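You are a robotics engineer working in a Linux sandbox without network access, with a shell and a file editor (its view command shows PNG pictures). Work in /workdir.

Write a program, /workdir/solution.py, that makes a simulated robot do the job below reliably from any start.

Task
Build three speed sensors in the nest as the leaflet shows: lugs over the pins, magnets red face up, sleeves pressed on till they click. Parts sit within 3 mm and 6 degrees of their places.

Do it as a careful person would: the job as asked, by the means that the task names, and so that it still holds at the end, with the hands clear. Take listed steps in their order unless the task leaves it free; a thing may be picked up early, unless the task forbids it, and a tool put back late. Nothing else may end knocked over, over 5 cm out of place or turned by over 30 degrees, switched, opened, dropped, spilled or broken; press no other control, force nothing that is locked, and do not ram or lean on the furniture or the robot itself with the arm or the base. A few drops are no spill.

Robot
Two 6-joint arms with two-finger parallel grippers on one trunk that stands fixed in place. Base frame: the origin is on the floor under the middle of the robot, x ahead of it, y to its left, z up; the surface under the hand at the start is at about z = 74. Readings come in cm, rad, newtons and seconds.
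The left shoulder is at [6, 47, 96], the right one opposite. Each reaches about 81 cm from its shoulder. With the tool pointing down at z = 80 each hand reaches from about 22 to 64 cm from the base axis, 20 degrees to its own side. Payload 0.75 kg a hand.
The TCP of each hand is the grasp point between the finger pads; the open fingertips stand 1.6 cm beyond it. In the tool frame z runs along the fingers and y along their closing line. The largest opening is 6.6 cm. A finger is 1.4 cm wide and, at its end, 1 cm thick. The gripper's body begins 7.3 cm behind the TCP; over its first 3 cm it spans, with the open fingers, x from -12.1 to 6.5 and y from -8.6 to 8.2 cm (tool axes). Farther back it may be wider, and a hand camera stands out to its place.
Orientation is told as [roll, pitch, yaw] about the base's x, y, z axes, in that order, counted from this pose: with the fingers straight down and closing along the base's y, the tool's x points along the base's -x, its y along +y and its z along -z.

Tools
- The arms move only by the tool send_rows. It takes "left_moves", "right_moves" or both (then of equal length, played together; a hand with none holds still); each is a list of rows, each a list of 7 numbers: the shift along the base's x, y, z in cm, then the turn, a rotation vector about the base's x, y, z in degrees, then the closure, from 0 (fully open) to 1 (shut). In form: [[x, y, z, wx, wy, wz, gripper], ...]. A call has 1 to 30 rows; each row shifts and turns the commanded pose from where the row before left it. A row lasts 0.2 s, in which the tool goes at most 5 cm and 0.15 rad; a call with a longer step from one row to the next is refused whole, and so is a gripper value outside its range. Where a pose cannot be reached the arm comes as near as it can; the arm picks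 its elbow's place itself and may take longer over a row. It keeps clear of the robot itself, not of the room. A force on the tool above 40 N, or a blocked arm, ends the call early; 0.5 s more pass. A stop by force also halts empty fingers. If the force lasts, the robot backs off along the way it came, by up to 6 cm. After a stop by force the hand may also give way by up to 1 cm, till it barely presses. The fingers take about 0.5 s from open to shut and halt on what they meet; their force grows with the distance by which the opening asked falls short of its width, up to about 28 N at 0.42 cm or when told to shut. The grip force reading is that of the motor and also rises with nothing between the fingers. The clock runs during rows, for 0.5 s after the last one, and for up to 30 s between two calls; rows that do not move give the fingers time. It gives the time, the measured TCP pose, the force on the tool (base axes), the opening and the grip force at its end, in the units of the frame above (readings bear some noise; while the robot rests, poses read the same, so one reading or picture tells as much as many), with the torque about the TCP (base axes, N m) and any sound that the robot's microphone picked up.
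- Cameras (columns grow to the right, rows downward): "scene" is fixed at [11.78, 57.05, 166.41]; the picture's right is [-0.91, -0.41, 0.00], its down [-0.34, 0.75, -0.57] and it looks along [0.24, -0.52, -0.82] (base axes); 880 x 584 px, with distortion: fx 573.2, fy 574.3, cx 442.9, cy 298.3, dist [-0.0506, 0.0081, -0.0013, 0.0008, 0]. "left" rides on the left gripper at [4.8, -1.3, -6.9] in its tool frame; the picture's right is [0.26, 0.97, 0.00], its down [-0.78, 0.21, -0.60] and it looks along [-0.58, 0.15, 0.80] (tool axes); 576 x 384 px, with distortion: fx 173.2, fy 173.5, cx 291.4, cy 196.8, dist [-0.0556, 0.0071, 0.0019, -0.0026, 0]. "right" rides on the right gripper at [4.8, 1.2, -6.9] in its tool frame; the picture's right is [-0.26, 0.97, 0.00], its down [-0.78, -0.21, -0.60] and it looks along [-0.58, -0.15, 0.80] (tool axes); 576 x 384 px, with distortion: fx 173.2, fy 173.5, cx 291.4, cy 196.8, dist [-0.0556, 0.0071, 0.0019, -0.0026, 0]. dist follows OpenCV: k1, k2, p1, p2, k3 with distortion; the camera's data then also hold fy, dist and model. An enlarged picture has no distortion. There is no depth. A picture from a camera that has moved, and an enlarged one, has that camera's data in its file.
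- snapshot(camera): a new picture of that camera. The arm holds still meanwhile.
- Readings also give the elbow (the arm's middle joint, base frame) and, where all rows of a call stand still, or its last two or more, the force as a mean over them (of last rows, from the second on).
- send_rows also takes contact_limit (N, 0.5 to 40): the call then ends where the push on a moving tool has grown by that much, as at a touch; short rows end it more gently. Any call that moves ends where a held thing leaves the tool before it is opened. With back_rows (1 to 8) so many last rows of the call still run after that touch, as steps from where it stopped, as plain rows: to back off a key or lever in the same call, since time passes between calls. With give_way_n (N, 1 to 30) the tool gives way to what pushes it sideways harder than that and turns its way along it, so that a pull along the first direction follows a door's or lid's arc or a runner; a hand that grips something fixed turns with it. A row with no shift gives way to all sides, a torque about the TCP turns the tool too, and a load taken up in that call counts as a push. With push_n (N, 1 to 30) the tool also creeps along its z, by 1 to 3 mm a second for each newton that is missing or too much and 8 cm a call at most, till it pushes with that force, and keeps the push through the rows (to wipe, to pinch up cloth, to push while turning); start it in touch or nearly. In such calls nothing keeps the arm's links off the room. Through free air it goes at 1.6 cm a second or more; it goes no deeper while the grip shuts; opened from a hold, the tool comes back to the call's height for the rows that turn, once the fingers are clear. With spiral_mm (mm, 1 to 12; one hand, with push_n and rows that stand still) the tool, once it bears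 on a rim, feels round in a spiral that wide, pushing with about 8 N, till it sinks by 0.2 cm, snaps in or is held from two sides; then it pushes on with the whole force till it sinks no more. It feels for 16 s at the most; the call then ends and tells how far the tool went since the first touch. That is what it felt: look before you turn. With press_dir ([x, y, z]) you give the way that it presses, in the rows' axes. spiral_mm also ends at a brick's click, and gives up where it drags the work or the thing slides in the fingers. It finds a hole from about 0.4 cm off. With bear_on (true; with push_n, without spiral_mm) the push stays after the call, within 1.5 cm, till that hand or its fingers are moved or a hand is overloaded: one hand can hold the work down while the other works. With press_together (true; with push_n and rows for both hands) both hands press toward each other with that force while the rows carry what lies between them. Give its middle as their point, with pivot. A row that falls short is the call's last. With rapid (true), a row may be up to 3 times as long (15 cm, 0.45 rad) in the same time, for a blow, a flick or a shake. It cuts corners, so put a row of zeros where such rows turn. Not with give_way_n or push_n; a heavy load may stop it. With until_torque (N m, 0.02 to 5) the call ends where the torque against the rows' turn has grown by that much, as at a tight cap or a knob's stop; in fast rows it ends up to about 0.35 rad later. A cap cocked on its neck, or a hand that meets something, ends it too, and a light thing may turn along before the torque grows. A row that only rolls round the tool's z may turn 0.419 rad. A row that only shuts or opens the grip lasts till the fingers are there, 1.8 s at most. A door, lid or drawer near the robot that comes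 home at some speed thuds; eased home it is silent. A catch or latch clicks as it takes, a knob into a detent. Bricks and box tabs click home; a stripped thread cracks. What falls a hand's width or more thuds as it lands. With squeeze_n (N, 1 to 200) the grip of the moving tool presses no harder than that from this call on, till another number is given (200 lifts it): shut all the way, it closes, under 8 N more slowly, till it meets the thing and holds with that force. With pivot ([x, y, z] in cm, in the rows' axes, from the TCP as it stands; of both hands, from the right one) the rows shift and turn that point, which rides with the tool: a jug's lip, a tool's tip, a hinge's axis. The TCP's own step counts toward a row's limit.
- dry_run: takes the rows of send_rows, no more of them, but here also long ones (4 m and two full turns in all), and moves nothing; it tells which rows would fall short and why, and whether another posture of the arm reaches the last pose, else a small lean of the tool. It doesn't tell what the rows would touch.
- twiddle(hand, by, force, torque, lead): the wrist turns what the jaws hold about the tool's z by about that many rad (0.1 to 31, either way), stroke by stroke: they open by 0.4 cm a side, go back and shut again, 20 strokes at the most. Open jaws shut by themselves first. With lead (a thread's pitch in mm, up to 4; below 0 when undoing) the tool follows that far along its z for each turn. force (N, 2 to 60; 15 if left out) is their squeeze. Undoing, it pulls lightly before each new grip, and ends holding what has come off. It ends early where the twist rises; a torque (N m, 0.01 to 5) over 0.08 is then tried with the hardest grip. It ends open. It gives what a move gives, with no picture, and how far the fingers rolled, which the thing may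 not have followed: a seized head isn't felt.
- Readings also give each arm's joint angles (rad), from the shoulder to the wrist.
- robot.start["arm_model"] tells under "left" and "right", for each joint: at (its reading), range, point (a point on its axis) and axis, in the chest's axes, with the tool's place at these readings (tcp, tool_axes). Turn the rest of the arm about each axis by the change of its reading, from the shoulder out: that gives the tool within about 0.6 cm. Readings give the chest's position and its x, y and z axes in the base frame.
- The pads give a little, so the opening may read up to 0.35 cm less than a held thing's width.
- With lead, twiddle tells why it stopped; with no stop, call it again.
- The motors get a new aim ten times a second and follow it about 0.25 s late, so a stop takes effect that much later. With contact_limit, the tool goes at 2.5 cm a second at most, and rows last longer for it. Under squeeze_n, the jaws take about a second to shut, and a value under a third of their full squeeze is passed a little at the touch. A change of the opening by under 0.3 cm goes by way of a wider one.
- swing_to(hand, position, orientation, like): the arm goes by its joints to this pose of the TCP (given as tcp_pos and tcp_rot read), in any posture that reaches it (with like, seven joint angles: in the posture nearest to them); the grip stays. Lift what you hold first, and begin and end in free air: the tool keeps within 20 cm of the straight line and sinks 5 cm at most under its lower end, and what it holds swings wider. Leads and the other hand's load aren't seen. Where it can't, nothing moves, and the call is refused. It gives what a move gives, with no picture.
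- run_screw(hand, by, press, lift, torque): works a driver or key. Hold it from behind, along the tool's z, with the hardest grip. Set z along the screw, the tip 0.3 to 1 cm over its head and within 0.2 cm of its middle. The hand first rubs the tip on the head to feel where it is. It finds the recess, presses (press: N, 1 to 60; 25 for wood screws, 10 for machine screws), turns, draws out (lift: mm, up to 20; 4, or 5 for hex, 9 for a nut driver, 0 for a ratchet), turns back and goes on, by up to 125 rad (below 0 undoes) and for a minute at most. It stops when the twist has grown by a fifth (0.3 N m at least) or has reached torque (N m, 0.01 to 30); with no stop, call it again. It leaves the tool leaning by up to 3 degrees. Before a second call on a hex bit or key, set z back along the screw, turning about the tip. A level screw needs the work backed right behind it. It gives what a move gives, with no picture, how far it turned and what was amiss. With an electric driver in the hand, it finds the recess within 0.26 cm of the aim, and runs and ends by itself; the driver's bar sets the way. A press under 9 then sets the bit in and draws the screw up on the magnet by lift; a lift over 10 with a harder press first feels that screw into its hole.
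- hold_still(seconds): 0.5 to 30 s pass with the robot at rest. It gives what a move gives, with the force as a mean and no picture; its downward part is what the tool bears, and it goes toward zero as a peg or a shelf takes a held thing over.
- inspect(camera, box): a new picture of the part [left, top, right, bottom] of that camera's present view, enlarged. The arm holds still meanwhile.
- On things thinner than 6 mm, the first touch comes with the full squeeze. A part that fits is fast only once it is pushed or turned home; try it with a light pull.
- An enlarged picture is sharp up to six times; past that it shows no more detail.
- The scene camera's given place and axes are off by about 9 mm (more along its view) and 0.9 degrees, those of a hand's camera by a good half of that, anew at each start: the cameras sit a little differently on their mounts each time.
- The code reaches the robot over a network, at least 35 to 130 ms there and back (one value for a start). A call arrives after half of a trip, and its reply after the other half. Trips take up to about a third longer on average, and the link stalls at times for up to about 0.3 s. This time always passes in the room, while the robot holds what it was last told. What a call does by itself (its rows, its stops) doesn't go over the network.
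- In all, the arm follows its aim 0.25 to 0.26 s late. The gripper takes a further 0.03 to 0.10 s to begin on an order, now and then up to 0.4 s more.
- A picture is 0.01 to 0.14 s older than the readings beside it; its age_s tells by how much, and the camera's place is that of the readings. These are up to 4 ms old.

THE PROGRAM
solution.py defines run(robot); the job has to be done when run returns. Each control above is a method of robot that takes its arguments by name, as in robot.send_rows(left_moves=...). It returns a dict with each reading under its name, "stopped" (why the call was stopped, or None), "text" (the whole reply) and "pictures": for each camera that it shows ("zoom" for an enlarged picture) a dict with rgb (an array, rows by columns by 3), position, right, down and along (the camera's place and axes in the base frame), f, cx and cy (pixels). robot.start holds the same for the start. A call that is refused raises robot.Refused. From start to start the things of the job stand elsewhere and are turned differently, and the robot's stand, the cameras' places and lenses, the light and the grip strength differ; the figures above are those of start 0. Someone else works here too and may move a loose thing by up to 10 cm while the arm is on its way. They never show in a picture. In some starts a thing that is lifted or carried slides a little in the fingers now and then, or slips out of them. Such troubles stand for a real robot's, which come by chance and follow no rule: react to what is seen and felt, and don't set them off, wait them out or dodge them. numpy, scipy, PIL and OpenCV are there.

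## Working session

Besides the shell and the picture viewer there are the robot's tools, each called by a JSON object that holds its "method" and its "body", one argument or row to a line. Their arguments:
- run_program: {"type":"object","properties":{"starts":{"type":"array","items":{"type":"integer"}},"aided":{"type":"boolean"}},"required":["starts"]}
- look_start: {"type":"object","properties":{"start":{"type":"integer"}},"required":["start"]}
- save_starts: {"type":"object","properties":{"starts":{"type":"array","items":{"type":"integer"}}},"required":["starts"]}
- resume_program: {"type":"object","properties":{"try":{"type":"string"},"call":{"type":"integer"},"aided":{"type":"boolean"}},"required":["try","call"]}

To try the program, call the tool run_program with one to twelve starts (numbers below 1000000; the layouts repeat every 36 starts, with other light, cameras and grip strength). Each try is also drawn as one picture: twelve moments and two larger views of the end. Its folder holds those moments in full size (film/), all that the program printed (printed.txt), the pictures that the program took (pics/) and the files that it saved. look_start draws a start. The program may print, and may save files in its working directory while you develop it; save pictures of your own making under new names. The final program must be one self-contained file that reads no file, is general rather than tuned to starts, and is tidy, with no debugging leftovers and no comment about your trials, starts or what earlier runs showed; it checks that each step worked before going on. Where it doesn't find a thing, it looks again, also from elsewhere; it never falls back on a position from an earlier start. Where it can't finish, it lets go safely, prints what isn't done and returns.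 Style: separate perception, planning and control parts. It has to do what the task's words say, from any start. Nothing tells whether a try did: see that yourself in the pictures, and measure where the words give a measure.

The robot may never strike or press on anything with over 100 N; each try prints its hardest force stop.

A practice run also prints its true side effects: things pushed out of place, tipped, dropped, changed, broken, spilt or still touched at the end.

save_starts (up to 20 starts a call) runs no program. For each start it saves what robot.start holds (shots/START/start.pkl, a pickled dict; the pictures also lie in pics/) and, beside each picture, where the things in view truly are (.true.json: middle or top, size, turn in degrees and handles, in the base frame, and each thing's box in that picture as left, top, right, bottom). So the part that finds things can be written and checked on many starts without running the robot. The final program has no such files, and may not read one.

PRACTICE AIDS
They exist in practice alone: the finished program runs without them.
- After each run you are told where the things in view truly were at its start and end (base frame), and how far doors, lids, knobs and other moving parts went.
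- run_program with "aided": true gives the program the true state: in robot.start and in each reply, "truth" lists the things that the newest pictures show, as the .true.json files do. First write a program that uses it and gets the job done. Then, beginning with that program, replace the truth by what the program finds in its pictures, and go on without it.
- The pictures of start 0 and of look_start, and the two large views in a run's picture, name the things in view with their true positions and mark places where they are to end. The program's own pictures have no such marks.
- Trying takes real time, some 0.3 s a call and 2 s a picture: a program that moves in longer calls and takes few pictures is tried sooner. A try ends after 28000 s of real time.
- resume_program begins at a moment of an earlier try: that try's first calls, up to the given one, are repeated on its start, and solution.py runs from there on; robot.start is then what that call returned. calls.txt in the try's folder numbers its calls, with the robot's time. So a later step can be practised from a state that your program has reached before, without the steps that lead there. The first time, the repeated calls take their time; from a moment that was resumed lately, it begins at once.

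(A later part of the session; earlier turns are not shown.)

```bash
cd /workdir; cat src/g_planning.py src/c_solid.py
```

```text
# ======================================================================================
# PLANNING: room to move, viewpoints, routes and grasps
# ======================================================================================

SAFE_HEIGHT = TABLE + 7.6       # above every part, also one that has not been seen


class Terrain:
    """The height of everything on the bench, widened by several margins."""
    CELL, CORNER, SHAPE = 0.2, np.array([-10.0, -80.0]), (560, 800)
    MARGINS = (0.0, 0.2, 0.6, 1.0, 1.6, 3.0)
    TIGHT = ((1, 0.08), (2, 0.3), (3, 0.8))     # for tips, fingers and body: margin's index, room below
    EASY = ((2, 0.08), (3, 0.5), (4, 1.8))
    WIDE = ((4, 0.5), (4, 0.5), (5, 2.0))

    def __init__(self, things):
        x = self.CORNER[0] + self.CELL * np.arange(self.SHAPE[0], dtype=np.float32)[:, None]
        heights = (np.full(self.SHAPE, TABLE) + 11 * (x < 14)).astype(np.float32)       # with the robot's stand
        for shoulder in SHOULDERS.values():
            cv2.circle(heights, [int(k) for k in self.cells(shoulder)[::-1]], round(9 / self.CELL), 102, -1)
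        for thing in things:
            points = apply(thing.T, thing.solid.surface)
            np.maximum.at(heights, self.cells(points), points[:, 2].astype(np.float32))
        self.layers = [heights]
        if not any(thing.solid is LEAFLET for thing in things):     # keep off wherever it may stand
            heights = np.maximum(heights, TABLE + np.clip(2 * (x - 54), 0, 27)).astype(np.float32)
        for step in np.diff(self.MARGINS):
            heights = cv2.dilate(heights, disc(round(step / self.CELL)))
            self.layers.append(heights)

    def cells(self, points):
        return tuple(np.clip(((points[..., k] - self.CORNER[k]) / self.CELL + 0.5).astype(np.int32),
                             0, self.SHAPE[k] - 1) for k in (0, 1))

    def height(self, points, margin=0):
        return self.layers[margin][self.cells(points)]

    def room(self, tools, opening, needs, floor=TABLE, load=None):
        """By how much the hand, and a load of points, could sink at each of the tool poses."""
        groups = list(zip(hand_points(round(opening, 1)), needs))
        room = np.full(len(tools), np.inf)
        for points, (margin, below) in groups + ([] if load is None else [(load, needs[0])]):
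            places = apply(tools, points)
            room = np.minimum(room, (places[..., 2] - np.maximum(self.height(places, margin), floor)).min(1) - below)
        return room

    def floors(self, place):
        """The heights on which a part near a place may stand, lowest first."""
        near = self.height(place + np.c_[(*grid(*[np.arange(-2, 2.1, 0.4)] * 2, [0.0]),)])
        levels, counts = np.unique(near.round(1), return_counts=True)
        return [float(level) for level in levels[counts >= min(8, counts.max())]]

    def settled(self, thing):
        """A part's pose, with the small error in its height taken out."""
        points = apply(thing.T, thing.solid.surface)
        gap = np.percentile(points[:, 2] - self.height(points), 0.3)
        return shifted(thing.T, -np.clip(gap, -0.3, 0.3) * UP)


def viewpoints(arm, terrain, point, distances):
    """Tool poses from which an arm's camera has a free view of a point: poses, joints, sight lines, costs."""
    turn, lean, aside, distance = grid(np.arange(-100, 101, 20) * DEG, np.arange(-20, 51, 10) * DEG,
                                       (-0.45, 0, 0.45), distances)
    R = tool_axes(heading(point - arm.shoulder) + turn, lean)
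    rays = (R @ unit(np.c_[np.full(len(R), -0.16), aside, np.ones(len(R))])[..., None])[..., 0]
    tools = pose(R, point - rays * distance[:, None] - R @ arm.mount[:3, 3])
    q = inverse(arm.shoulder, tools)
    way = point - rays[:, None] * np.arange(5.0, 20)[:, None]
    good = (joint_room(q) > 0.03) & (rays[:, 2] < -0.6) & (terrain.height(way) < way[..., 2] - 2).all(1)
    good[good] = terrain.room(tools[good], FULL_OPENING, terrain.WIDE, SAFE_HEIGHT) > 0
    costs = 0.4 * np.abs(aside) + 2 * (distance / distances[0] - 1) + 0.2 * np.abs(q - arm.q).max(1)
    return tools[good], q[good], rays[good], costs[good]


def best_viewpoint(arm, terrain, point, distance, slant, others=()):
    """A viewpoint about `slant` off the vertical that differs from other views, and its cost."""
    tools, _, rays, costs = viewpoints(arm, terrain, point, distance * np.array([1, 1.15, 1.35, 1.6]))
    if not len(tools):
        return None, np.inf
    costs = costs + 1.5 * np.abs(np.arccos(-rays[:, 2]) - slant)
    for view in others:
        costs += 4 * np.maximum(0.7 - np.arccos(np.clip(rays @ unit(point - view.eye), -1, 1)), 0)
    return tools[costs.argmin()], costs.min()


def novel_viewpoint(arm, terrain, point, earlier):
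    """The viewpoint whose joint angles differ most from the earlier ones."""
    tools, q, rays, _ = viewpoints(arm, terrain, point, (23, 27, 32))
    gaps = np.linalg.norm((q[:, None] - np.array(earlier)) * [2, 2, 2, 1, 1.5, 0.6], axis=2).min(1)
    return tools[(gaps - 10 * (rays[:, 2] > -0.76)).argmax()]


def joint_line(corners):
    """Joint angles all along straight lines from corner to corner."""
    legs = [np.linspace(a, b, int(np.abs(b - a).max() / 0.025) + 2)[1:] for a, b in zip(corners, corners[1:])]
    return np.vstack([corners[0], *legs])


def route(arm, terrain, goal, load=None):
    """Joint angles along the way to a tool pose, higher and closer to the robot where need be."""
    ends, best = (arm.tool, goal), (-np.inf, None)
    for rise, draw in ((0, 0), (2, 0), (4, 0), (4, 5), (8, 3), (8, 10), (14, 8), (14, 16), (22, 14)):
        vias = []
        for T in ends:
            outward = unit((T[:3, 3] - arm.shoulder) * [1, 1, 0])
            spare = np.clip((T[:3, 3] - arm.shoulder) @ outward - 36, 0, draw)
            vias.append(shifted(T, rise * UP - spare * outward))
        corners = inverse(arm.shoulder, np.array([ends[0], *vias, ends[1]]))
        corners[1:3] = np.clip(corners[1:3], JOINT_LOW, JOINT_HIGH) if rise else corners[[0, 3]]
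        path = joint_line(corners)
        room = terrain.room(forward(arm.shoulder, path), arm.width, terrain.WIDE, SAFE_HEIGHT - 0.8, load)
        shortfall = room.min() - min(room[0], room[-1], 0)
        if shortfall > -0.15:
            return path
        best = max(best, (shortfall, path), key=lambda pair: pair[0])
    return best[1]


def hover_over(tool, opening, load=None):
    """A tool pose raised till the hand and its load are clear of all parts."""
    points = np.vstack([*hand_points(round(opening, 1)), *([] if load is None else [load])])
    return shifted(tool, max(SAFE_HEIGHT + 0.9 - apply(tool, points)[:, 2].min(), 0) * UP)


def peek(arm, terrain, tool, point, load=None):
    """A tool pose moved level till the camera sees a point past the fingers."""
    ahead = unit(-tool[:3, 0] * [1, 1, 0])
    for _ in range(8):
        sight = apply(inv(tool), point) - arm.mount[:3, 3]
        further = shifted(tool, ahead)
        if np.arctan2(-sight[0], sight[2]) < 17 * DEG or joint_room(inverse(arm.shoulder, further)) < 0 \
                or terrain.room(further[None], arm.width, terrain.EASY, load=load)[0] < 0:
            break
        tool = further
    return tool


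def work_costs(arm, terrain, tools, opening):
    """How awkward each tool pose is for fine work; infinite where it is out of reach or obstructed."""
    costs = np.full(len(tools), np.inf)
    rows = np.flatnonzero((tools[:, 2, 2] < -0.45) & (np.abs(tools[:, 2, 1]) < 0.6))
    q = inverse(arm.shoulder, tools[rows])
    rows, q = rows[joint_room(q) > 0], q[joint_room(q) > 0]
    good = joint_room(inverse(arm.shoulder, shifted(tools[rows], 7 * UP))) > -0.05
    good[good] = terrain.room(tools[rows[good]], opening, terrain.TIGHT) > 0
    rows, q = rows[good], q[good]
    cramped = terrain.room(tools[rows], opening, terrain.EASY) < 0
    costs[rows] = 1.5 * cramped + 2.5 * ramp(q[:, 2], 0.95, 0.42) + ramp(q[:, 4], 0.5, 0.22) \
        + 2 * np.arccos(np.clip(-tools[rows, 2, 2], -1, 1)) ** 2 + 4 * np.abs(tools[rows, 2, 1]) \
        + 0.1 * np.abs(q[:, 5]) + 0.1 * np.abs(q[:, 3]) + 0.5 * np.maximum(tools[rows, 2, 0], 0)
    return costs


SPINS = pose(spin(2, np.arange(24) * 15 * DEG))
GRIP_ROOM = 1.2     # the fingers open this much wider than what they are to hold


@functools.cache
def grasps(kind):
    """Tool poses in a part's frame (spins x sorts), and for each sort the diameter held and a cost.

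    All spins of a sort are equally good for a round part; for others each spin is a sort of its own.
    """
    pitch, hold = grid(np.arange(-180, 180, 7.5) * DEG, np.arange(len(kind.holds)))
    height, diameter, cost = np.array(kind.holds)[hold].T
    R = tool_axes(0 * pitch, pitch)
    pad = FINGERTIP + np.c_[0.26 * np.sin(2 * pitch), 0 * pitch, -0.35 * np.sin(pitch) ** 4]
    on_axis = (height - 0.1 * np.cos(pitch) ** 3)[:, None] * UP
    tools = SPINS[:, None] @ pose(R, on_axis - (R @ pad[..., None])[..., 0])
    if kind.round:
        return tools, diameter, cost
    tools, diameter, cost = tools.reshape(-1, 4, 4), np.tile(diameter, len(SPINS)), np.tile(cost, len(SPINS))
    free = [kind.solid.distance(apply(T, np.vstack(hand_points(round(d + 0.3, 1))[:2]))).min() > 0.1
            for T, d in zip(tools, diameter)]
    return tools[None, free], diameter[free], cost[free]


def squared(kind, T, across):
    """The pose of a round part, turned about its own axis so that its y is nearest to `across`."""
    if not kind.round:
        return T
    return T @ pose(spin(2, heading(across @ T[:3, :3]) - np.pi / 2))


def grasp_costs(arm, terrain, kind, T):
    """The cost of each grasp (spins x sorts) on a part at pose T."""
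    tools, diameters, _ = grasps(kind)
    costs = np.empty(tools.shape[:2])
    for diameter in set(diameters):
        sorts = diameters == diameter
        costs[:, sorts] = work_costs(arm, terrain, (T @ tools[:, sorts]).reshape(-1, 4, 4),
                                     diameter + GRIP_ROOM).reshape(len(tools), -1)
    return costs


def flipped(kind, T):
    return T @ pose(spin(0, np.pi), 2 * kind.solid.middle[2] * UP)


def seats(kind, station):
    seat = station @ pose(None, kind.seat * UP)
    return [seat, flipped(kind, seat)] if kind.reversible else [seat]


def rests(part, spots):
    """Poses in which a part can be put down on the way, each with a cost."""
    kind, turns = part.kind, SPINS[::2, :3, :3]
    if kind.round:
        ways = [(np.eye(3), 0), (spin(0, np.pi), 0.5), *((R @ spin(1, np.pi / 2), 2) for R in turns)]
    else:
        ways = [(R, 0) for R in turns]
        lies_flat = apply(part.T, kind.solid.creases[:, :3])[:, 2].min() < TABLE + 0.4 and part.T[2, 2] < 0.8
        ways += [(R @ part.T[:3, :3], 2) for R in turns if lies_flat]
    return [(kind.solid.resting(R, spot, TABLE), 4 + cost + risk) for spot, cost in spots for R, risk in ways]


@dataclass
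class Grasp:
    cost: float
    arm: object
    tool: np.ndarray        # in the part's frame
    diameter: float


class Journey:
    """The cheapest ways for a part into its seat, by way of rests on the table if they are given.

    stops: the poses that it may be taken to; onward: for each, the cost from there to the seat.
    """

    def __init__(self, arms, terrain, kind, station, stopovers=()):
        self.arms, self.terrain, self.kind = arms, terrain, kind
        ends = seats(kind, station)
        self.stops, self.ends = np.array(ends + [T for T, _ in stopovers]), len(ends)
        extra = np.array([0.0] * len(ends) + [cost for _, cost in stopovers])
        tables = np.array([[grasp_costs(arm, terrain, kind, T).min(0) for T in self.stops] for arm in arms])
        self.onward = np.where(extra > 0, np.inf, 0)
        for _ in range(3):
            self.in_hand = (tables + self.onward[:, None]).min(1) + grasps(kind)[2]
            self.onward = np.where(extra > 0, extra + (tables + self.in_hand[:, None]).min((0, 2)), 0)

    def best_grasp(self, terrain, T, near=None):
        """The best grasp on a part at T, or the best one that is much like the grasp `near`."""
        tools, diameters, _ = grasps(self.kind)
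        square = squared(self.kind, T, np.cross(UP, T[:3, 2]) + 1e-6 * EY)
        tools, options = inv(T) @ square @ tools, []
        for arm, in_hand in zip(self.arms, self.in_hand):
            if near is None or near.arm is arm:
                costs = grasp_costs(arm, terrain, self.kind, square) + in_hand
                if near is not None:
                    costs += np.linalg.norm((tools - near.tool)[..., :3, :3], axis=(2, 3))
                best = np.unravel_index(costs.argmin(), costs.shape)
                options.append(Grasp(costs[best], arm, tools[best], diameters[best[1]]))
        return min(options, key=lambda grasp: grasp.cost)

    def best_stop(self, arm, held, opening):
        """Where to take a part that sits at `held` in the tool's frame: its pose there, and whether
        that is its seat; None if there is no such place."""
        grasp = inv(squared(self.kind, held, EY))
        turns = SPINS if self.kind.round else SPINS[:1]
        tools = (self.stops[:, None] @ turns @ grasp).reshape(-1, 4, 4)
        costs = work_costs(arm, self.terrain, tools, opening) + np.repeat(self.onward, len(turns))
        best = costs.argmin()
        return (tools[best] @ held, best // len(turns) < self.ends) if np.isfinite(costs[best]) else None


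# ======================================================================================
# SHAPES: how things look (edges, colours) and what room they take (bodies)
# ======================================================================================

def arc(radius, z, count, centre=(0, 0), start=0.0, end=2 * np.pi):
    """Edge points with their tangents (n x 6) on a level circle."""
    a = start + (np.arange(count) + 0.5) / count * (end - start)
    return np.c_[centre[0] + radius * np.cos(a), centre[1] + radius * np.sin(a), np.full(count, z),
                 -np.sin(a), np.cos(a), np.zeros(count)]


def line(a, b, count):
    a, b = np.asarray(a, float), np.asarray(b, float)
    share = (np.arange(count)[:, None] + 0.5) / count
    return np.c_[a + share * (b - a), np.tile(unit(b - a), (count, 1))]


def rectangle(hx, hy, corner, z, step, centre=(0, 0)):
    """The straight edges of a level rectangle with rounded corners."""
    x, y = hx - corner, hy - corner
    nx, ny = (max(2, round(2 * half / step)) for half in (x, y))
    sides = [line([s * hx, -y, z], [s * hx, y, z], ny) for s in (1, -1)]
    sides += [line([-x, s * hy, z], [x, s * hy, z], nx) for s in (1, -1)]
    return np.vstack(sides) + [*centre, 0, 0, 0, 0]


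def teardrop(radius, small, length, z):
    """The outline round a circle and a smaller one that lies `length` along -x."""
    a = np.pi - np.arccos((radius - small) / length)
    flanks = [line(radius * direction(s * a) + [0, 0, z], small * direction(s * a) + [-length, 0, z], 10)
              for s in (1, -1)]
    return np.vstack([arc(radius, z, 28, (0, 0), -a, a), arc(small, z, 10, (-length, 0), a, 2 * np.pi - a),
                      *flanks])


def tube(radius, low, high, bore=0.0, centre=(0, 0)):
    return (*centre, radius, radius, radius, low, high, bore or -1e3)


def block(hx, hy, low, high, corner=0.0, centre=(0, 0)):
    return (*centre, hx, hy, corner, low, high, -1e3)


class Solid:
    """A rigid thing in its own frame.

    creases: edges fixed on it; walls: (radius, low, high, x) of cylinders, whose outline moves
    with the eye; bodies: tubes and blocks; marks: points on it, by colour; skin: how deep an
    edge may lie in the bodies and still show.
    """
    SIGHT_STEPS = np.cumsum(np.linspace(0.06, 0.5, 20))

    def __init__(self, creases, bodies, walls=(), marks=None, skin=0.03):
        self.creases, self.walls, self.skin = np.vstack(creases), walls, skin
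        self.bodies = np.array(bodies, np.float32)
        self.marks = {name: np.vstack(points)[:, :3] for name, points in (marks or {}).items()}
        low = (self.bodies[:, [0, 1, 5]] - self.bodies[:, [2, 3, 5]] * [1, 1, 0]).min(0)
        high = (self.bodies[:, [0, 1, 6]] + self.bodies[:, [2, 3, 6]] * [1, 1, 0]).max(0)
        self.middle, self.half = (low + high) / 2, (high - low) / 2
        self.radius = float(np.linalg.norm(self.creases[:, :3] - self.middle, axis=1).max())

    def distance(self, points):
        """Signed distance of points from the surface."""
        cx, cy, hx, hy, corner, low, high, bore = self.bodies.T
        p = np.asarray(points, np.float32)[..., None]
        x, y, z = p[..., 0, :] - cx, p[..., 1, :] - cy, p[..., 2, :]
        a, b = np.abs(x) - (hx - corner), np.abs(y) - (hy - corner)
        side = np.sqrt(np.maximum(a, 0) ** 2 + np.maximum(b, 0) ** 2) + np.minimum(np.maximum(a, b), 0)
        side, end = np.maximum(side - corner, bore - np.sqrt(x * x + y * y)), np.maximum(low - z, z - high)
        outside = np.sqrt(np.maximum(side, 0) ** 2 + np.maximum(end, 0) ** 2)
        return (outside + np.minimum(np.maximum(side, end), 0)).min(-1)

    def shows(self, points, eye):
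        rays = points[:, None] + unit(eye - points)[:, None] * self.SIGHT_STEPS[:, None]
        return self.distance(rays).min(1) > -self.skin

    def all_edges(self, eye):
        edges = [self.creases]
        for radius, low, high, x in self.walls:
            sight = eye[:2] - [x, 0]
            spread = np.arccos(min(radius / (norm(sight) + 1e-9), 1))
            for side in (1, -1):
                foot = x * EX + radius * direction(heading(sight) + side * spread)
                edges.append(line(foot + low * UP, foot + high * UP, max(3, round(6 * (high - low)))))
        return np.vstack(edges)

    def edges(self, eye, every=1):
        """The edges that an eye sees."""
        edges = self.all_edges(eye)[::every]
        return edges[self.shows(edges[:, :3], eye)]

    def behind(self, other, height):
        """The same solid, partly hidden by another one that stands at `height` on its axis."""
        both = copy.copy(self)
        both.bodies = np.vstack([self.bodies, other.bodies + np.float32([0, 0, 0, 0, 0, height, height, 0])])
        return both

    def surface(self):
        """Points all over a small solid, or all over the top of a large one."""
        step, grids = 0.12, []
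        for cx, cy, hx, hy, _, low, high, _ in self.bodies:
            spans = [(cx - hx, cx + hx), (cy - hy, cy + hy), (low if self.radius < 6 else high, high)]
            axes = [np.linspace(a, b, int(np.ceil((b - a) / step)) + 1) for a, b in spans]
            grids.append(np.stack(np.meshgrid(*axes), -1).reshape(-1, 3))
        points = np.vstack(grids)
        return points[np.abs(self.distance(points) + step / 2) < step * 0.7]

    def resting(self, R, place, floor):
        """The pose with axes R whose middle is over `place` and whose lowest point is at `floor`."""
        T = pose(R, np.r_[place[:2], 0] - R @ self.middle)
        return shifted(T, (floor - apply(T, self.creases[:, :3])[:, 2].min()) * UP)
```

```bash
cd /workdir; cat src/e_vision.py src/f_perception.py
```

```text
# ======================================================================================
# PERCEPTION: pictures and the fitting of shapes to them
# ======================================================================================

def ramp(x, zero, one):
    return np.clip((x - zero) / (one - zero), 0, 1)


def colour_shares(rgb, bright):
    """How well pixels match each named colour, from 0 to 1; `bright` is the picture's level."""
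    r, g, b = np.moveaxis(np.log(rgb + 8), -1, 0)
    warm, yellow, level = r - g, g - b, rgb.max(-1) / bright
    blue = ramp(b - r, 0.06, 0.2)
    plain = ramp(np.abs(warm) + np.abs(yellow), 0.6, 0.4)
    return {"red": ramp(warm, 0.4, 0.65) * ramp(yellow, 0.45, 0.3),
            "copper": ramp(warm, 0.3, 0.45) * ramp(yellow, 0.3, 0.45),
            "green": ramp(warm, -0.3, -0.5) * ramp(yellow, 0.1, 0.3),
            "brass": ramp(warm, 0.45, 0.35) * ramp(warm, -0.15, -0.05) * ramp(yellow, 0.25, 0.45),
            "dark": ramp(level, 0.62, 0.45) * ramp(b - r, 0.36, 0.22) * plain,
            "pale": ramp(level, 0.45, 0.6) * (1 - blue) * plain,
            "blue": blue * ramp(yellow, 0.05, -0.02)}


def sample(image, u, cubic=False):
    """Values of an image at pixel places u (rows x columns x 2)."""
    return cv2.remap(image, u.astype(np.float32), None, cv2.INTER_CUBIC if cubic else cv2.INTER_LINEAR,
                     borderMode=cv2.BORDER_REPLICATE)


class View:
    """An enlarged picture, with the camera's pose T and the fingers that stand in its way."""

    def __init__(self, picture, T, fingers=(), target=None):
        self.image = cv2.GaussianBlur(np.asarray(picture["rgb"], np.float32), (0, 0), 0.7)
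        self.bright = float(np.percentile(self.image[::8, ::8].max(-1), 70)) + 1
        self.f, self.centre = picture["f"], np.array([picture["cx"], picture["cy"]])
        self.size = np.array(self.image.shape[1::-1])
        self.T, self.fingers, self.target = T, fingers, target

    @property
    def eye(self):
        return self.T[:3, 3]

    def local(self, points):
        return (points - self.eye) @ self.T[:3, :3]

    def pixels(self, local):
        return self.f * local[..., :2] / np.maximum(local[..., 2:], 0.3) + self.centre

    def scale(self, point):
        """Pixels per cm at a point."""
        return self.f / max(self.local(point)[2], 1.0)

    def sees(self, local):
        """Which points, in the camera's frame, lie in the picture and not behind a finger."""
        u = self.pixels(local)
        return (u > 3).all(-1) & (u < self.size - 4).all(-1) & (local[..., 2] > 1) \
            & ~behind_hulls(local, self.fingers)

    def find_edges(self, u, normal, reach):
        """Distance along the normals to the likeliest edge near each pixel, and its contrast."""
        steps = np.arange(-reach - 1.5, reach + 1.6, 0.5)
        across = u[:, None] + normal[:, None] * steps[:, None]
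        along = normal[:, None, ::-1] * [1, -1]
        profile = sum(sample(self.image, across + k * along, True) for k in (-1, 0, 1)) / 3
        slope = np.linalg.norm(profile[:, 2:] - profile[:, :-2], axis=2)
        peak = (slope[:, 1:-1] >= slope[:, 2:]) & (slope[:, 1:-1] > slope[:, :-2])
        gain = 200 / (profile.mean((1, 2)) + 70)
        merit = peak * np.minimum(slope[:, 1:-1] * gain[:, None], 20)
        merit *= np.exp(-0.5 * (steps[2:-2] / (0.6 * reach)) ** 2)
        best, rows = merit.argmax(1), np.arange(len(u))
        a, b, c = (slope[rows, best + k] for k in range(3))
        place = steps[best + 2] + 0.25 * np.clip((a - c) / (a - 2 * b + c - 1e-6), -1, 1)
        return place, b * gain * (merit.max(1) > 0)

    def match(self, solid, T, drift, reach):
        """Gaps between the solid's edges and the picture's: gap, weight, and the gap's derivatives."""
        edges = solid.edges(apply(inv(T), self.eye))
        points = apply(T, edges[:, :3])
        keep = self.sees(self.local(points))
        if keep.sum() < 4:
            return np.zeros(0), np.zeros(0), np.zeros((0, 6)), np.zeros((0, 2))
        points, tangents = points[keep], edges[keep, 3:] @ T[:3, :3].T
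        local = self.local(points)
        u = self.pixels(local)
        normal = unit(self.pixels(self.local(points + 0.01 * tangents)) - u)[:, ::-1] * [-1, 1]
        gap, contrast = self.find_edges(u + drift, normal, reach)
        pull = np.c_[normal, -(normal * local[:, :2]).sum(1) / local[:, 2]] * self.f / local[:, 2:]
        pull = pull @ self.T[:3, :3].T
        lever = points - apply(T, solid.middle)
        return gap, ramp(contrast, 2, 10), np.c_[pull, np.cross(lever, pull)], normal

    def colours(self, solid, T):
        """For each colour of the solid, how well its marks in sight match."""
        found = {}
        for name, marks in solid.marks.items():
            local = self.local(apply(T, marks[solid.shows(marks, apply(inv(T), self.eye))]))
            local = local[self.sees(local)]
            if len(local):
                found[name] = colour_shares(sample(self.image, self.pixels(local)[None])[0], self.bright)[name]
        return found


def behind_hulls(points, hulls):
    """Whether the way from the origin to each point crosses a convex hull (rows n, d: n.x <= d)."""
    hidden = np.zeros(points.shape[:-1], bool)
    for hull in hulls:
        rate = points @ hull[:, :3].T + 1e-9
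        share = hull[:, 3] / rate
        hidden |= np.where(rate < 0, share, 0).max(-1) < np.where(rate > 0, share, 1).min(-1).clip(None, 1)
    return hidden


@dataclass
class Fit:
    """A pose of a solid, with the shares of its edges and of its colours that the pictures bear out."""
    T: np.ndarray
    edges: float = 0.0
    colour: float = 0.0
    count: int = 0

    @property
    def merit(self):
        return self.edges * (0.25 + 0.75 * self.colour)


def refine(views, solid, T, reaches, spread=(1.0, 0.2), slack=0.06):
    """Moves a solid till its edges lie on those of the pictures.

    reaches: how far to look for edges, in pixels, round by round; spread: how far (cm, rad) the
    first pose may be off; slack: how far (cm) the pictures may disagree among themselves.
    """
    middle = pose(None, solid.middle)
    first, drifts = T @ middle, np.zeros((len(views), 2))
    slacks = [(slack if len(views) > 1 else 1e-4) * view.scale(first[:3, 3]) for view in views]
    stiffness = 1 / np.r_[np.repeat(spread, 6 // len(spread)), np.repeat(slacks, 2)] ** 2
    for reach in reaches:
        gaps, weights, rows = [np.zeros(0)], [np.zeros(0)], [np.zeros((0, len(stiffness)))]
        for i, view in enumerate(views):
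            gap, weight, by_pose, by_drift = view.match(solid, T, drifts[i], reach)
            row = np.zeros((len(gap), len(stiffness)))
            row[:, :6], row[:, 6 + 2 * i:8 + 2 * i] = by_pose, by_drift
            gaps.append(gap), weights.append(weight), rows.append(row)
        gap, weight, J = np.concatenate(gaps), np.concatenate(weights), np.vstack(rows)
        if len(gap) < 8:
            return Fit(T)
        back, left = np.r_[difference(first, T @ middle), -drifts.ravel()], gap
        for share in (0.6, 0.4, 0.3, 0.3):
            trust = weight / (1 + (left / max(share * reach, 0.7)) ** 2) ** 2
            step = np.linalg.solve(J.T * trust @ J + np.diag(stiffness), J.T @ (trust * gap) + stiffness * back)
            left = gap - J @ step
        T, drifts = nudged(T @ middle, step[:6]) @ inv(middle), drifts + step[6:].reshape(-1, 2)
    seen = [view.colours(solid, T) for view in views]
    groups = [np.concatenate([s[name] for s in seen if name in s]) for name in set().union(*seen)]
    colour = sum(g.sum() for g in groups) / sum(len(g) for g in groups) if groups else 1.0
    return Fit(T, float(np.mean((np.abs(left) < 1) & (weight > 0.15))), float(colour), len(gap))


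class Sheet:
    """A picture laid flat on a plane: cell by cell the edges' directions and the colours.

    The cells cover `half` = (hx, hy) cm each way from the origin of `plane`, in its x and y.
    """
    FINE = 3

    def __init__(self, view, plane, half, cell):
        self.view, self.plane, self.cell = view, plane, cell
        self.middle = np.ceil(np.asarray(half) / cell).astype(int)
        axes = [(np.arange((2 * n + 1) * self.FINE) - (n * self.FINE + 1)) * cell / self.FINE
                for n in self.middle]
        to_camera = (inv(view.T) @ plane).astype(np.float32)
        local = axes[0].astype(np.float32)[:, None, None] * to_camera[:3, 0] \
            + axes[1].astype(np.float32)[None, :, None] * to_camera[:3, 1] + to_camera[:3, 3]
        blur = 0.4 * view.scale(plane[:3, 3]) * cell / self.FINE
        image = cv2.GaussianBlur(view.image, (0, 0), blur) if blur > 0.6 else view.image
        flat = sample(image, view.pixels(local))
        self.points = apply(view.T, local[1::self.FINE, 1::self.FINE])
        valid = view.sees(local[1::self.FINE, 1::self.FINE]).astype(np.uint8)
        self.valid = cv2.erode(valid, np.ones((3, 3), np.uint8)).astype(np.float32)
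        gx, gy = cv2.Sobel(flat, -1, 0, 1) / 8, cv2.Sobel(flat, -1, 1, 0) / 8
        xx, xy, yy = ((a * b).sum(-1) for a, b in ((gx, gx), (gx, gy), (gy, gy)))
        floor = ((flat.mean(-1) + 70) / 50) ** 2
        field = self.pooled(np.dstack([yy - xx, -2 * xy]) / (xx + yy + floor)[..., None])
        field = cv2.GaussianBlur(field * self.valid[..., None], (0, 0), 0.7)
        self.field = field[..., 0] + 1j * field[..., 1]
        self.rgb = self.pooled(flat)
        self.colours = {name: share * self.valid for name, share in colour_shares(self.rgb, view.bright).items()}

    def pooled(self, image):
        return cv2.resize(image, None, fx=1 / self.FINE, fy=1 / self.FINE, interpolation=cv2.INTER_AREA)

    def cells(self, points):
        """Where points fall on the sheet, seen from the camera, in cells from its middle."""
        to_plane = inv(self.plane)
        eye, points = apply(to_plane, self.view.eye), apply(to_plane, points)
        depth = np.maximum((eye[2] - points[:, 2:]) / eye[2], 0.05)
        return (eye[:2] + (points[:, :2] - eye[:2]) / depth) / self.cell

    def slid(self, layer, cells, weights, reach):
        """The weighted sum of a layer over some cells, for every shift of up to `reach` cells."""
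        cells = np.round(cells).astype(int)
        inside = (np.abs(cells) <= self.middle - reach).all(1)
        corners = cells[inside] + self.middle - reach
        windows = np.lib.stride_tricks.sliding_window_view(layer, (2 * reach + 1,) * 2)
        return np.tensordot(weights[inside].astype(layer.dtype), windows[corners[:, 0], corners[:, 1]], 1).real

    def support(self, solid, T, reach, every):
        """How well the sheet bears out the solid at T, for every shift along the plane."""
        eye = apply(inv(T), self.view.eye)
        edges = solid.edges(eye, every)
        cells = self.cells(apply(T, edges[:, :3]))
        run = (self.cells(apply(T, edges[:, :3] + 0.01 * edges[:, 3:])) - cells) @ [1, 1j]
        total = self.slid(self.field, cells, np.exp(-2j * np.angle(run)) / max(len(edges), 20), reach)
        marks = {name: points[solid.shows(points, eye)] for name, points in solid.marks.items()}
        count = sum(len(points) for points in marks.values())
        for name, points in marks.items():
            weights = np.full(len(points), 0.3 / max(count, 1))
            total = total + self.slid(self.colours[name], self.cells(apply(T, points)), weights, reach)
        return total


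def hunt(views, solid, poses, radius, cell, keep=4, spread=(1.0, 0.2), axes=np.eye(3), slack=0.06):
    """The best fit of a solid near any of the poses, each slid by up to `radius` along the x and
    y of `axes`; `cell` is the coarseness of that search."""
    centre = np.mean([apply(T, solid.middle) for T in poses], 0)
    reach = int(np.ceil(radius / cell))
    half = radius + 1.4 * solid.radius + 2 * cell
    sheets = [Sheet(view, pose(axes, centre), (half, half), cell) for view in views]
    found = []
    for T in poses:
        total = sum(sheet.support(solid, T, reach, 2) for sheet in sheets)
        best = np.array(np.unravel_index(total.argmax(), total.shape))
        found.append((total.max(), shifted(T, axes[:, :2] @ (best - reach) * cell)))
    found.sort(key=lambda item: -item[0])
    wide = 2.2 * cell * np.mean([view.scale(centre) for view in views])
    reaches = [max(wide * share, 2.5) for share in (1, 0.7, 0.45, 0.25)] + [2]
    fits = [refine(views, solid, T, reaches, spread, slack) for _, T in found[:keep]]
    return max(fits, key=lambda fit: fit.merit)


# ======================================================================================
# PERCEPTION: the robot's own errors, the fixtures and the parts
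# ======================================================================================

@dataclass(eq=False)
class Thing:
    """Something that stands on the bench; parts have a kind."""
    solid: Solid
    T: np.ndarray
    kind: Kind = None

    @property
    def middle(self):
        return apply(self.T, self.solid.middle)


def white_balance(rgb):
    """Gains that give the table, the background of this picture, its usual blue."""
    logs = np.log(np.asarray(rgb, float)[::4, ::4].reshape(-1, 3) + 8)
    logs = logs[logs.max(1) > np.percentile(logs.max(1), 70) - 0.5]
    blueness = logs[:, 2] - logs[:, 0]
    table = logs[(blueness >= np.percentile(blueness, 50)) & (blueness <= np.percentile(blueness, 85))]
    cast = np.median(table - table[:, 1:2], 0) - [-0.22, 0, 0.16]
    return np.exp(-np.clip(cast, -0.15, 0.15)).astype(np.float32)


def fit_mount(picture, opening, mount):
    """The camera's true place on the hand, from a picture of the fingers; None if in doubt."""
    poses = [shifted(inv(mount), dz * UP) for dz in np.arange(-1.2, 1.3, 0.3)]
    view, fingers = View(picture, np.eye(4)), fingers_solid(opening)
    fits = [hunt([view], fingers, [T], 1.2, 0.1, 1, (1.0, 0.012)) for T in poses]
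    best = max(fits, key=lambda fit: fit.edges)
    best = refine([view], fingers, best.T, (6, 4, 3, 2), (1.0, 0.012))
    return inv(best.T) if best.edges > 0.8 else None


def fit_nest(view, guess, radius):
    """The nest in one picture, near a guess; None if in doubt."""
    turns, lifts = grid(np.arange(-9, 10, 3) * DEG, (-1.5, 0, 1.5)) if radius > 3 else (np.zeros(1), np.zeros(1))
    poses = pose(spin(2, turns) @ guess[:3, :3], guess[:3, 3] + lifts[:, None] * UP)
    fit = hunt([view], NEST, poses, radius, 0.4, 3, (2, 0.1))
    return fit.T if fit.edges > 0.62 and fit.count > 170 else None


def fit_calibrations(sightings):
    """The calibrations and the level nest that best explain the sightings.

    sightings: for each side, a list of (joint readings, the nest in the tool's frame).
    """
    sides = [side for side in sightings if sightings[side]]
    data = [[np.array(column) for column in zip(*sightings[side])] for side in sides]
    first = forward(SHOULDERS[sides[0]], data[0][0][0]) @ data[0][1][0]

    def unpack(x):
        nest = pose(spin(2, 0.05 * x[2]), [*(first[:2, 3] + 5 * x[:2]), NEST_TOP])
        return nest, [Calibration(SHOULDERS[side], values)
                      for side, values in zip(sides, x[3:].reshape(len(sides), -1))]

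    def misfits(x):
        nest, calibrations = unpack(x)
        gaps = [difference(c.tool(q) @ seen, nest) for c, (q, seen) in zip(calibrations, data)]
        return np.r_[(np.vstack(gaps) / [0.07, 0.07, 0.07, 0.003, 0.003, 0.002]).ravel(), x]

    x = least_squares(misfits, np.zeros(3 + len(sides) * len(Calibration.USUAL)), max_nfev=5).x
    nest, calibrations = unpack(least_squares(misfits, x, loss="soft_l1", f_scale=2, max_nfev=5).x)
    return nest, dict(zip(sides, calibrations))


def fit_leaflet(views):
    """The leaflet, by its pale sheet and the blue table round its foot; None if in doubt."""
    x, y, turn = grid(np.arange(50, 82, 1.0), np.arange(-24, 25, 1.5), np.arange(-24, 25, 3) * DEG)
    poses = pose(spin(2, turn), np.c_[x, y, np.full(len(x), TABLE)]).astype(np.float32)
    score = np.zeros(len(poses))
    for view in views:
        small = cv2.resize(view.image, None, fx=0.25, fy=0.25, interpolation=cv2.INTER_AREA)
        shares = colour_shares(small, view.bright)
        paper = (shares["pale"] - shares["blue"]).astype(np.float32)
        for name, sign in (("pale", 1), ("blue", -1)):
            local = view.local(apply(poses, LEAFLET.marks[name][::2]))
            u = view.pixels(local)
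            shown = (u > 0).all(-1) & (u < view.size).all(-1) & (local[..., 2] > 1)
            score += sign * (sample(paper, (u - 1.5) / 4) * shown).sum(1)
    fit = refine(views, LEAFLET, poses[score.argmax()].astype(float), (24, 16, 10, 6, 4, 3),
                 (2, 2, 0.3, 0.005, 0.02, 0.08), 0.3)
    return levelled(fit.T, TABLE) if fit.colour > 0.7 and fit.count > 30 else None


class Mosaic:
    """Pictures of the table, laid side by side on one grid."""
    CELL, CORNER, SHAPE, SPAN = 0.4, np.array([-12.0, -96.0]), (290, 480), 60

    def __init__(self, views):
        self.views, self.tiles = views, []
        for view in views:
            middle = np.round((view.target[:2] - self.CORNER) / self.CELL).astype(int)
            middle = np.clip(middle, self.SPAN, np.array(self.SHAPE) - self.SPAN - 1)
            plane = pose(None, [*self.place(middle)[:2], TABLE + 0.6])
            window = tuple(slice(m - self.SPAN, m + self.SPAN + 1) for m in middle)
            self.tiles.append((Sheet(view, plane, [(self.SPAN - 0.5) * self.CELL] * 2, self.CELL), window))

    @classmethod
    def cells(cls, places):
        return tuple(np.round((places[..., :2] - cls.CORNER) / cls.CELL).astype(int).T)

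    @classmethod
    def place(cls, cell):
        xy = cls.CORNER + cls.CELL * np.asarray(cell)
        return np.concatenate([xy, np.full(xy.shape[:-1] + (1,), TABLE)], -1)

    def merged(self, layer):
        """The greatest value, cell by cell, that `layer` gives for any sheet."""
        total = np.zeros(self.SHAPE, np.float32)
        for sheet, window in self.tiles:
            total[window] = np.maximum(total[window], layer(sheet) * sheet.valid)
        return total

    def mean(self, layer, size):
        return cv2.blur(layer, (round(size / self.CELL) | 1,) * 2)

    def outside(self, sheet, things, whole=True, margin=0.8):
        """1 where a sheet shows none of the things or, if not `whole`, none of their edges."""
        covered = np.zeros(sheet.valid.shape, np.uint8)
        for thing in things:
            points = apply(thing.T, thing.solid.creases[:, :3])
            if thing.kind is None:
                points = np.vstack([points - np.minimum(drop, points[:, 2:] - TABLE) * UP for drop in (0, 1, 2, 30)])
            cells = np.round(sheet.cells(points) + sheet.middle).astype(np.int32)
            if whole:
                cv2.fillConvexPoly(covered, cv2.convexHull(cells[:, ::-1].copy()), 1)
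            else:
                covered[tuple(cells[((cells >= 0) & (cells < len(covered))).all(1)].T)] = 1
        return 1 - cv2.dilate(covered, disc(round(margin / self.CELL))).astype(np.float32)

    def table(self):
        """1 on the table top."""
        bare = (self.merged(lambda sheet: sheet.colours["blue"]) > 0.6).astype(np.uint8)
        count, labels, stats, middles = cv2.connectedComponentsWithStats(cv2.erode(bare, disc(1)))
        pieces = [k for k in range(1, count) if stats[k, 4] > 300 and abs(self.place(middles[k][::-1])[1]) < 52]
        top = np.zeros(self.SHAPE, np.uint8)
        if pieces:
            cv2.fillConvexPoly(top, cv2.convexHull(cv2.findNonZero(np.isin(labels, pieces).astype(np.uint8))), 1)
        return top

    def boards(self, known):
        """The kit boards: pale plates that are none of the known things."""
        pale = self.merged(lambda sheet: sheet.colours["pale"] * self.outside(sheet, known)) * self.table()
        plates, found, spent = self.mean(pale, 15), {}, []
        while len(found) < len(BOARDS) and len(spent) < 4:
            share, place = self.peak(plates, spent, 14)
            if share < 0.4:
                break
            spent.append(place)
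            views = sorted(self.views, key=lambda view: norm(view.target - place))[:3]
            poses = pose(spin(2, np.arange(-28, 29, 4) * DEG), place)
            fits = {solid: hunt(views, solid, poses, 4, 0.4, 2, (2, 2, 0.2, 0.01, 0.01, 0.1), slack=0.15)
                    for solid in BOARDS if solid not in found}
            solid = max(fits, key=lambda s: fits[s].merit)
            if fits[solid].merit > 0.4:
                found[solid] = Thing(solid, levelled(fits[solid].T, TABLE))
        return list(found.values())

    def unseen(self):
        return 1 - self.merged(lambda sheet: 1)

    def hints(self, plates, solids, region):
        """How strongly each cell of a region hints at an unknown part, given the plates on which
        parts may lie and the other known things."""
        total = np.zeros(self.SHAPE, np.float32)
        for sheet, window in self.tiles:
            colours = sheet.colours
            odd = self.outside(sheet, plates, False, 1.2) * (2 * np.abs(sheet.field) + colours["dark"]) \
                + self.outside(sheet, plates) * (1 - colours["blue"]) \
                + 3 * (colours["red"] + colours["green"] + colours["copper"])
            odd = (odd * self.outside(sheet, solids) * sheet.valid * region[window]).astype(np.float32)
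            total[window] = np.maximum(total[window], self.mean(odd, 2.4) - self.mean(odd, 12))
        return total

    def peak(self, layer, spent, radius):
        """The highest value of a layer and its place, leaving out the surroundings of spent places."""
        layer = layer.copy()
        for place in spent:
            cell = np.round((place[:2] - self.CORNER) / self.CELL).astype(int)
            cv2.circle(layer, (int(cell[1]), int(cell[0])), round(radius / self.CELL), 0, -1)
        cell = np.unravel_index(layer.argmax(), self.SHAPE)
        return layer[cell], self.place(cell)


def attitudes(kind, upright):
    """Axes that a part may have: standing, or tilted and lying in every direction."""
    turns = np.arange(0, 360, 15) * DEG
    if upright:
        R = spin(2, turns[:1] if kind.round else turns)
        return R if kind.reversible or not kind.round else np.vstack([R, R @ spin(0, np.pi)])
    if not kind.round:
        turn, tilt, roll = grid(turns, np.array([25, 50, 75, 100]) * DEG, turns[::2])
    else:
        turn, tilt, roll = grid(turns, np.array([25, 55, 90]) * DEG, [0.0])
    return spin(2, turn) @ spin(1, tilt) @ spin(2, roll)


def identify(views, place, floors, kinds):
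    """The part that close pictures show near a place, standing on one of the floors; or None."""
    sheets = [Sheet(view, pose(None, [*place[:2], floors[0] + 0.8]), (2.5, 2.5), 0.15) for view in views]
    area = {name: min(sheet.colours[name].sum() for sheet in sheets[:2]) * 0.15 ** 2 for name in sheets[0].colours}
    hinted = {RING: area["green"] > 0.3, MAGNET: area["red"] + area["dark"] > 0.3, COIL: area["copper"] > 0.02 or area["pale"] > 0.5,
              HEAD: area["dark"] > 2, SLEEVE: True}
    best = (Fit(None), None)
    for upright in (True, False):
        for kind in (kind for kind in kinds if hinted[kind]):
            poses = [kind.solid.resting(R, place, floor) for R in attitudes(kind, upright)
                     for floor in (floors if upright else floors[:1])]
            fit = hunt(views, kind.solid, poses, 2.4, 0.18, 4 if upright else 8)
            best = max(best, (fit, kind), key=lambda pair: pair[0].merit)
        if best[0].merit > 0.55:
            break
    return best


def righted(kind, T):
    """A part's pose with its axis exactly vertical if it is nearly so, and pointing up if it may."""
    if kind.reversible and T[2, 2] < 0:
        T = flipped(kind, T)
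    tilt = between(T[:3, 2], UP * np.sign(T[2, 2]))
    return turned(T, tilt, apply(T, kind.solid.middle)) if norm(tilt) < 4 * DEG else T


def track(views, thing, radius, spread):
    """The fit of a thing close to where it is thought to be."""
    if thing.solid.radius < 6:
        return hunt(views, thing.solid, [thing.T], radius, 0.1, 1, spread)
    wide = radius * views[0].scale(views[0].target)
    return refine(views, thing.solid, thing.T, [max(wide * share, 2) for share in (1, 0.6, 0.35, 0.2, 0.1, 0)], spread)


def fit_held(view, kind, tool, held):
    """The fit of a part between the fingers; it may have slid, or turned about the line of the grip."""
    T, grip, axes = tool @ held, apply(tool, FINGERTIP), view.T[:3, :3]
    fit = hunt([view], kind.solid, [T], 0.3, 0.07, 1, (0.3, 0.12), axes)
    if fit.merit < 0.6:
        poses = [shifted(turned(T, tool[:3, 1] * a * DEG, grip), tool[:3, 2] * d)
                 for a in (0, -10, 10, -22, 22, -38, 38, -60, 60, -85, 85) for d in (-0.3, 0, 0.4)]
        fit = max(fit, hunt([view], kind.solid, poses, 0.7, 0.09, 8, (0.4, 0.15), axes), key=lambda f: f.merit)
    return fit
```

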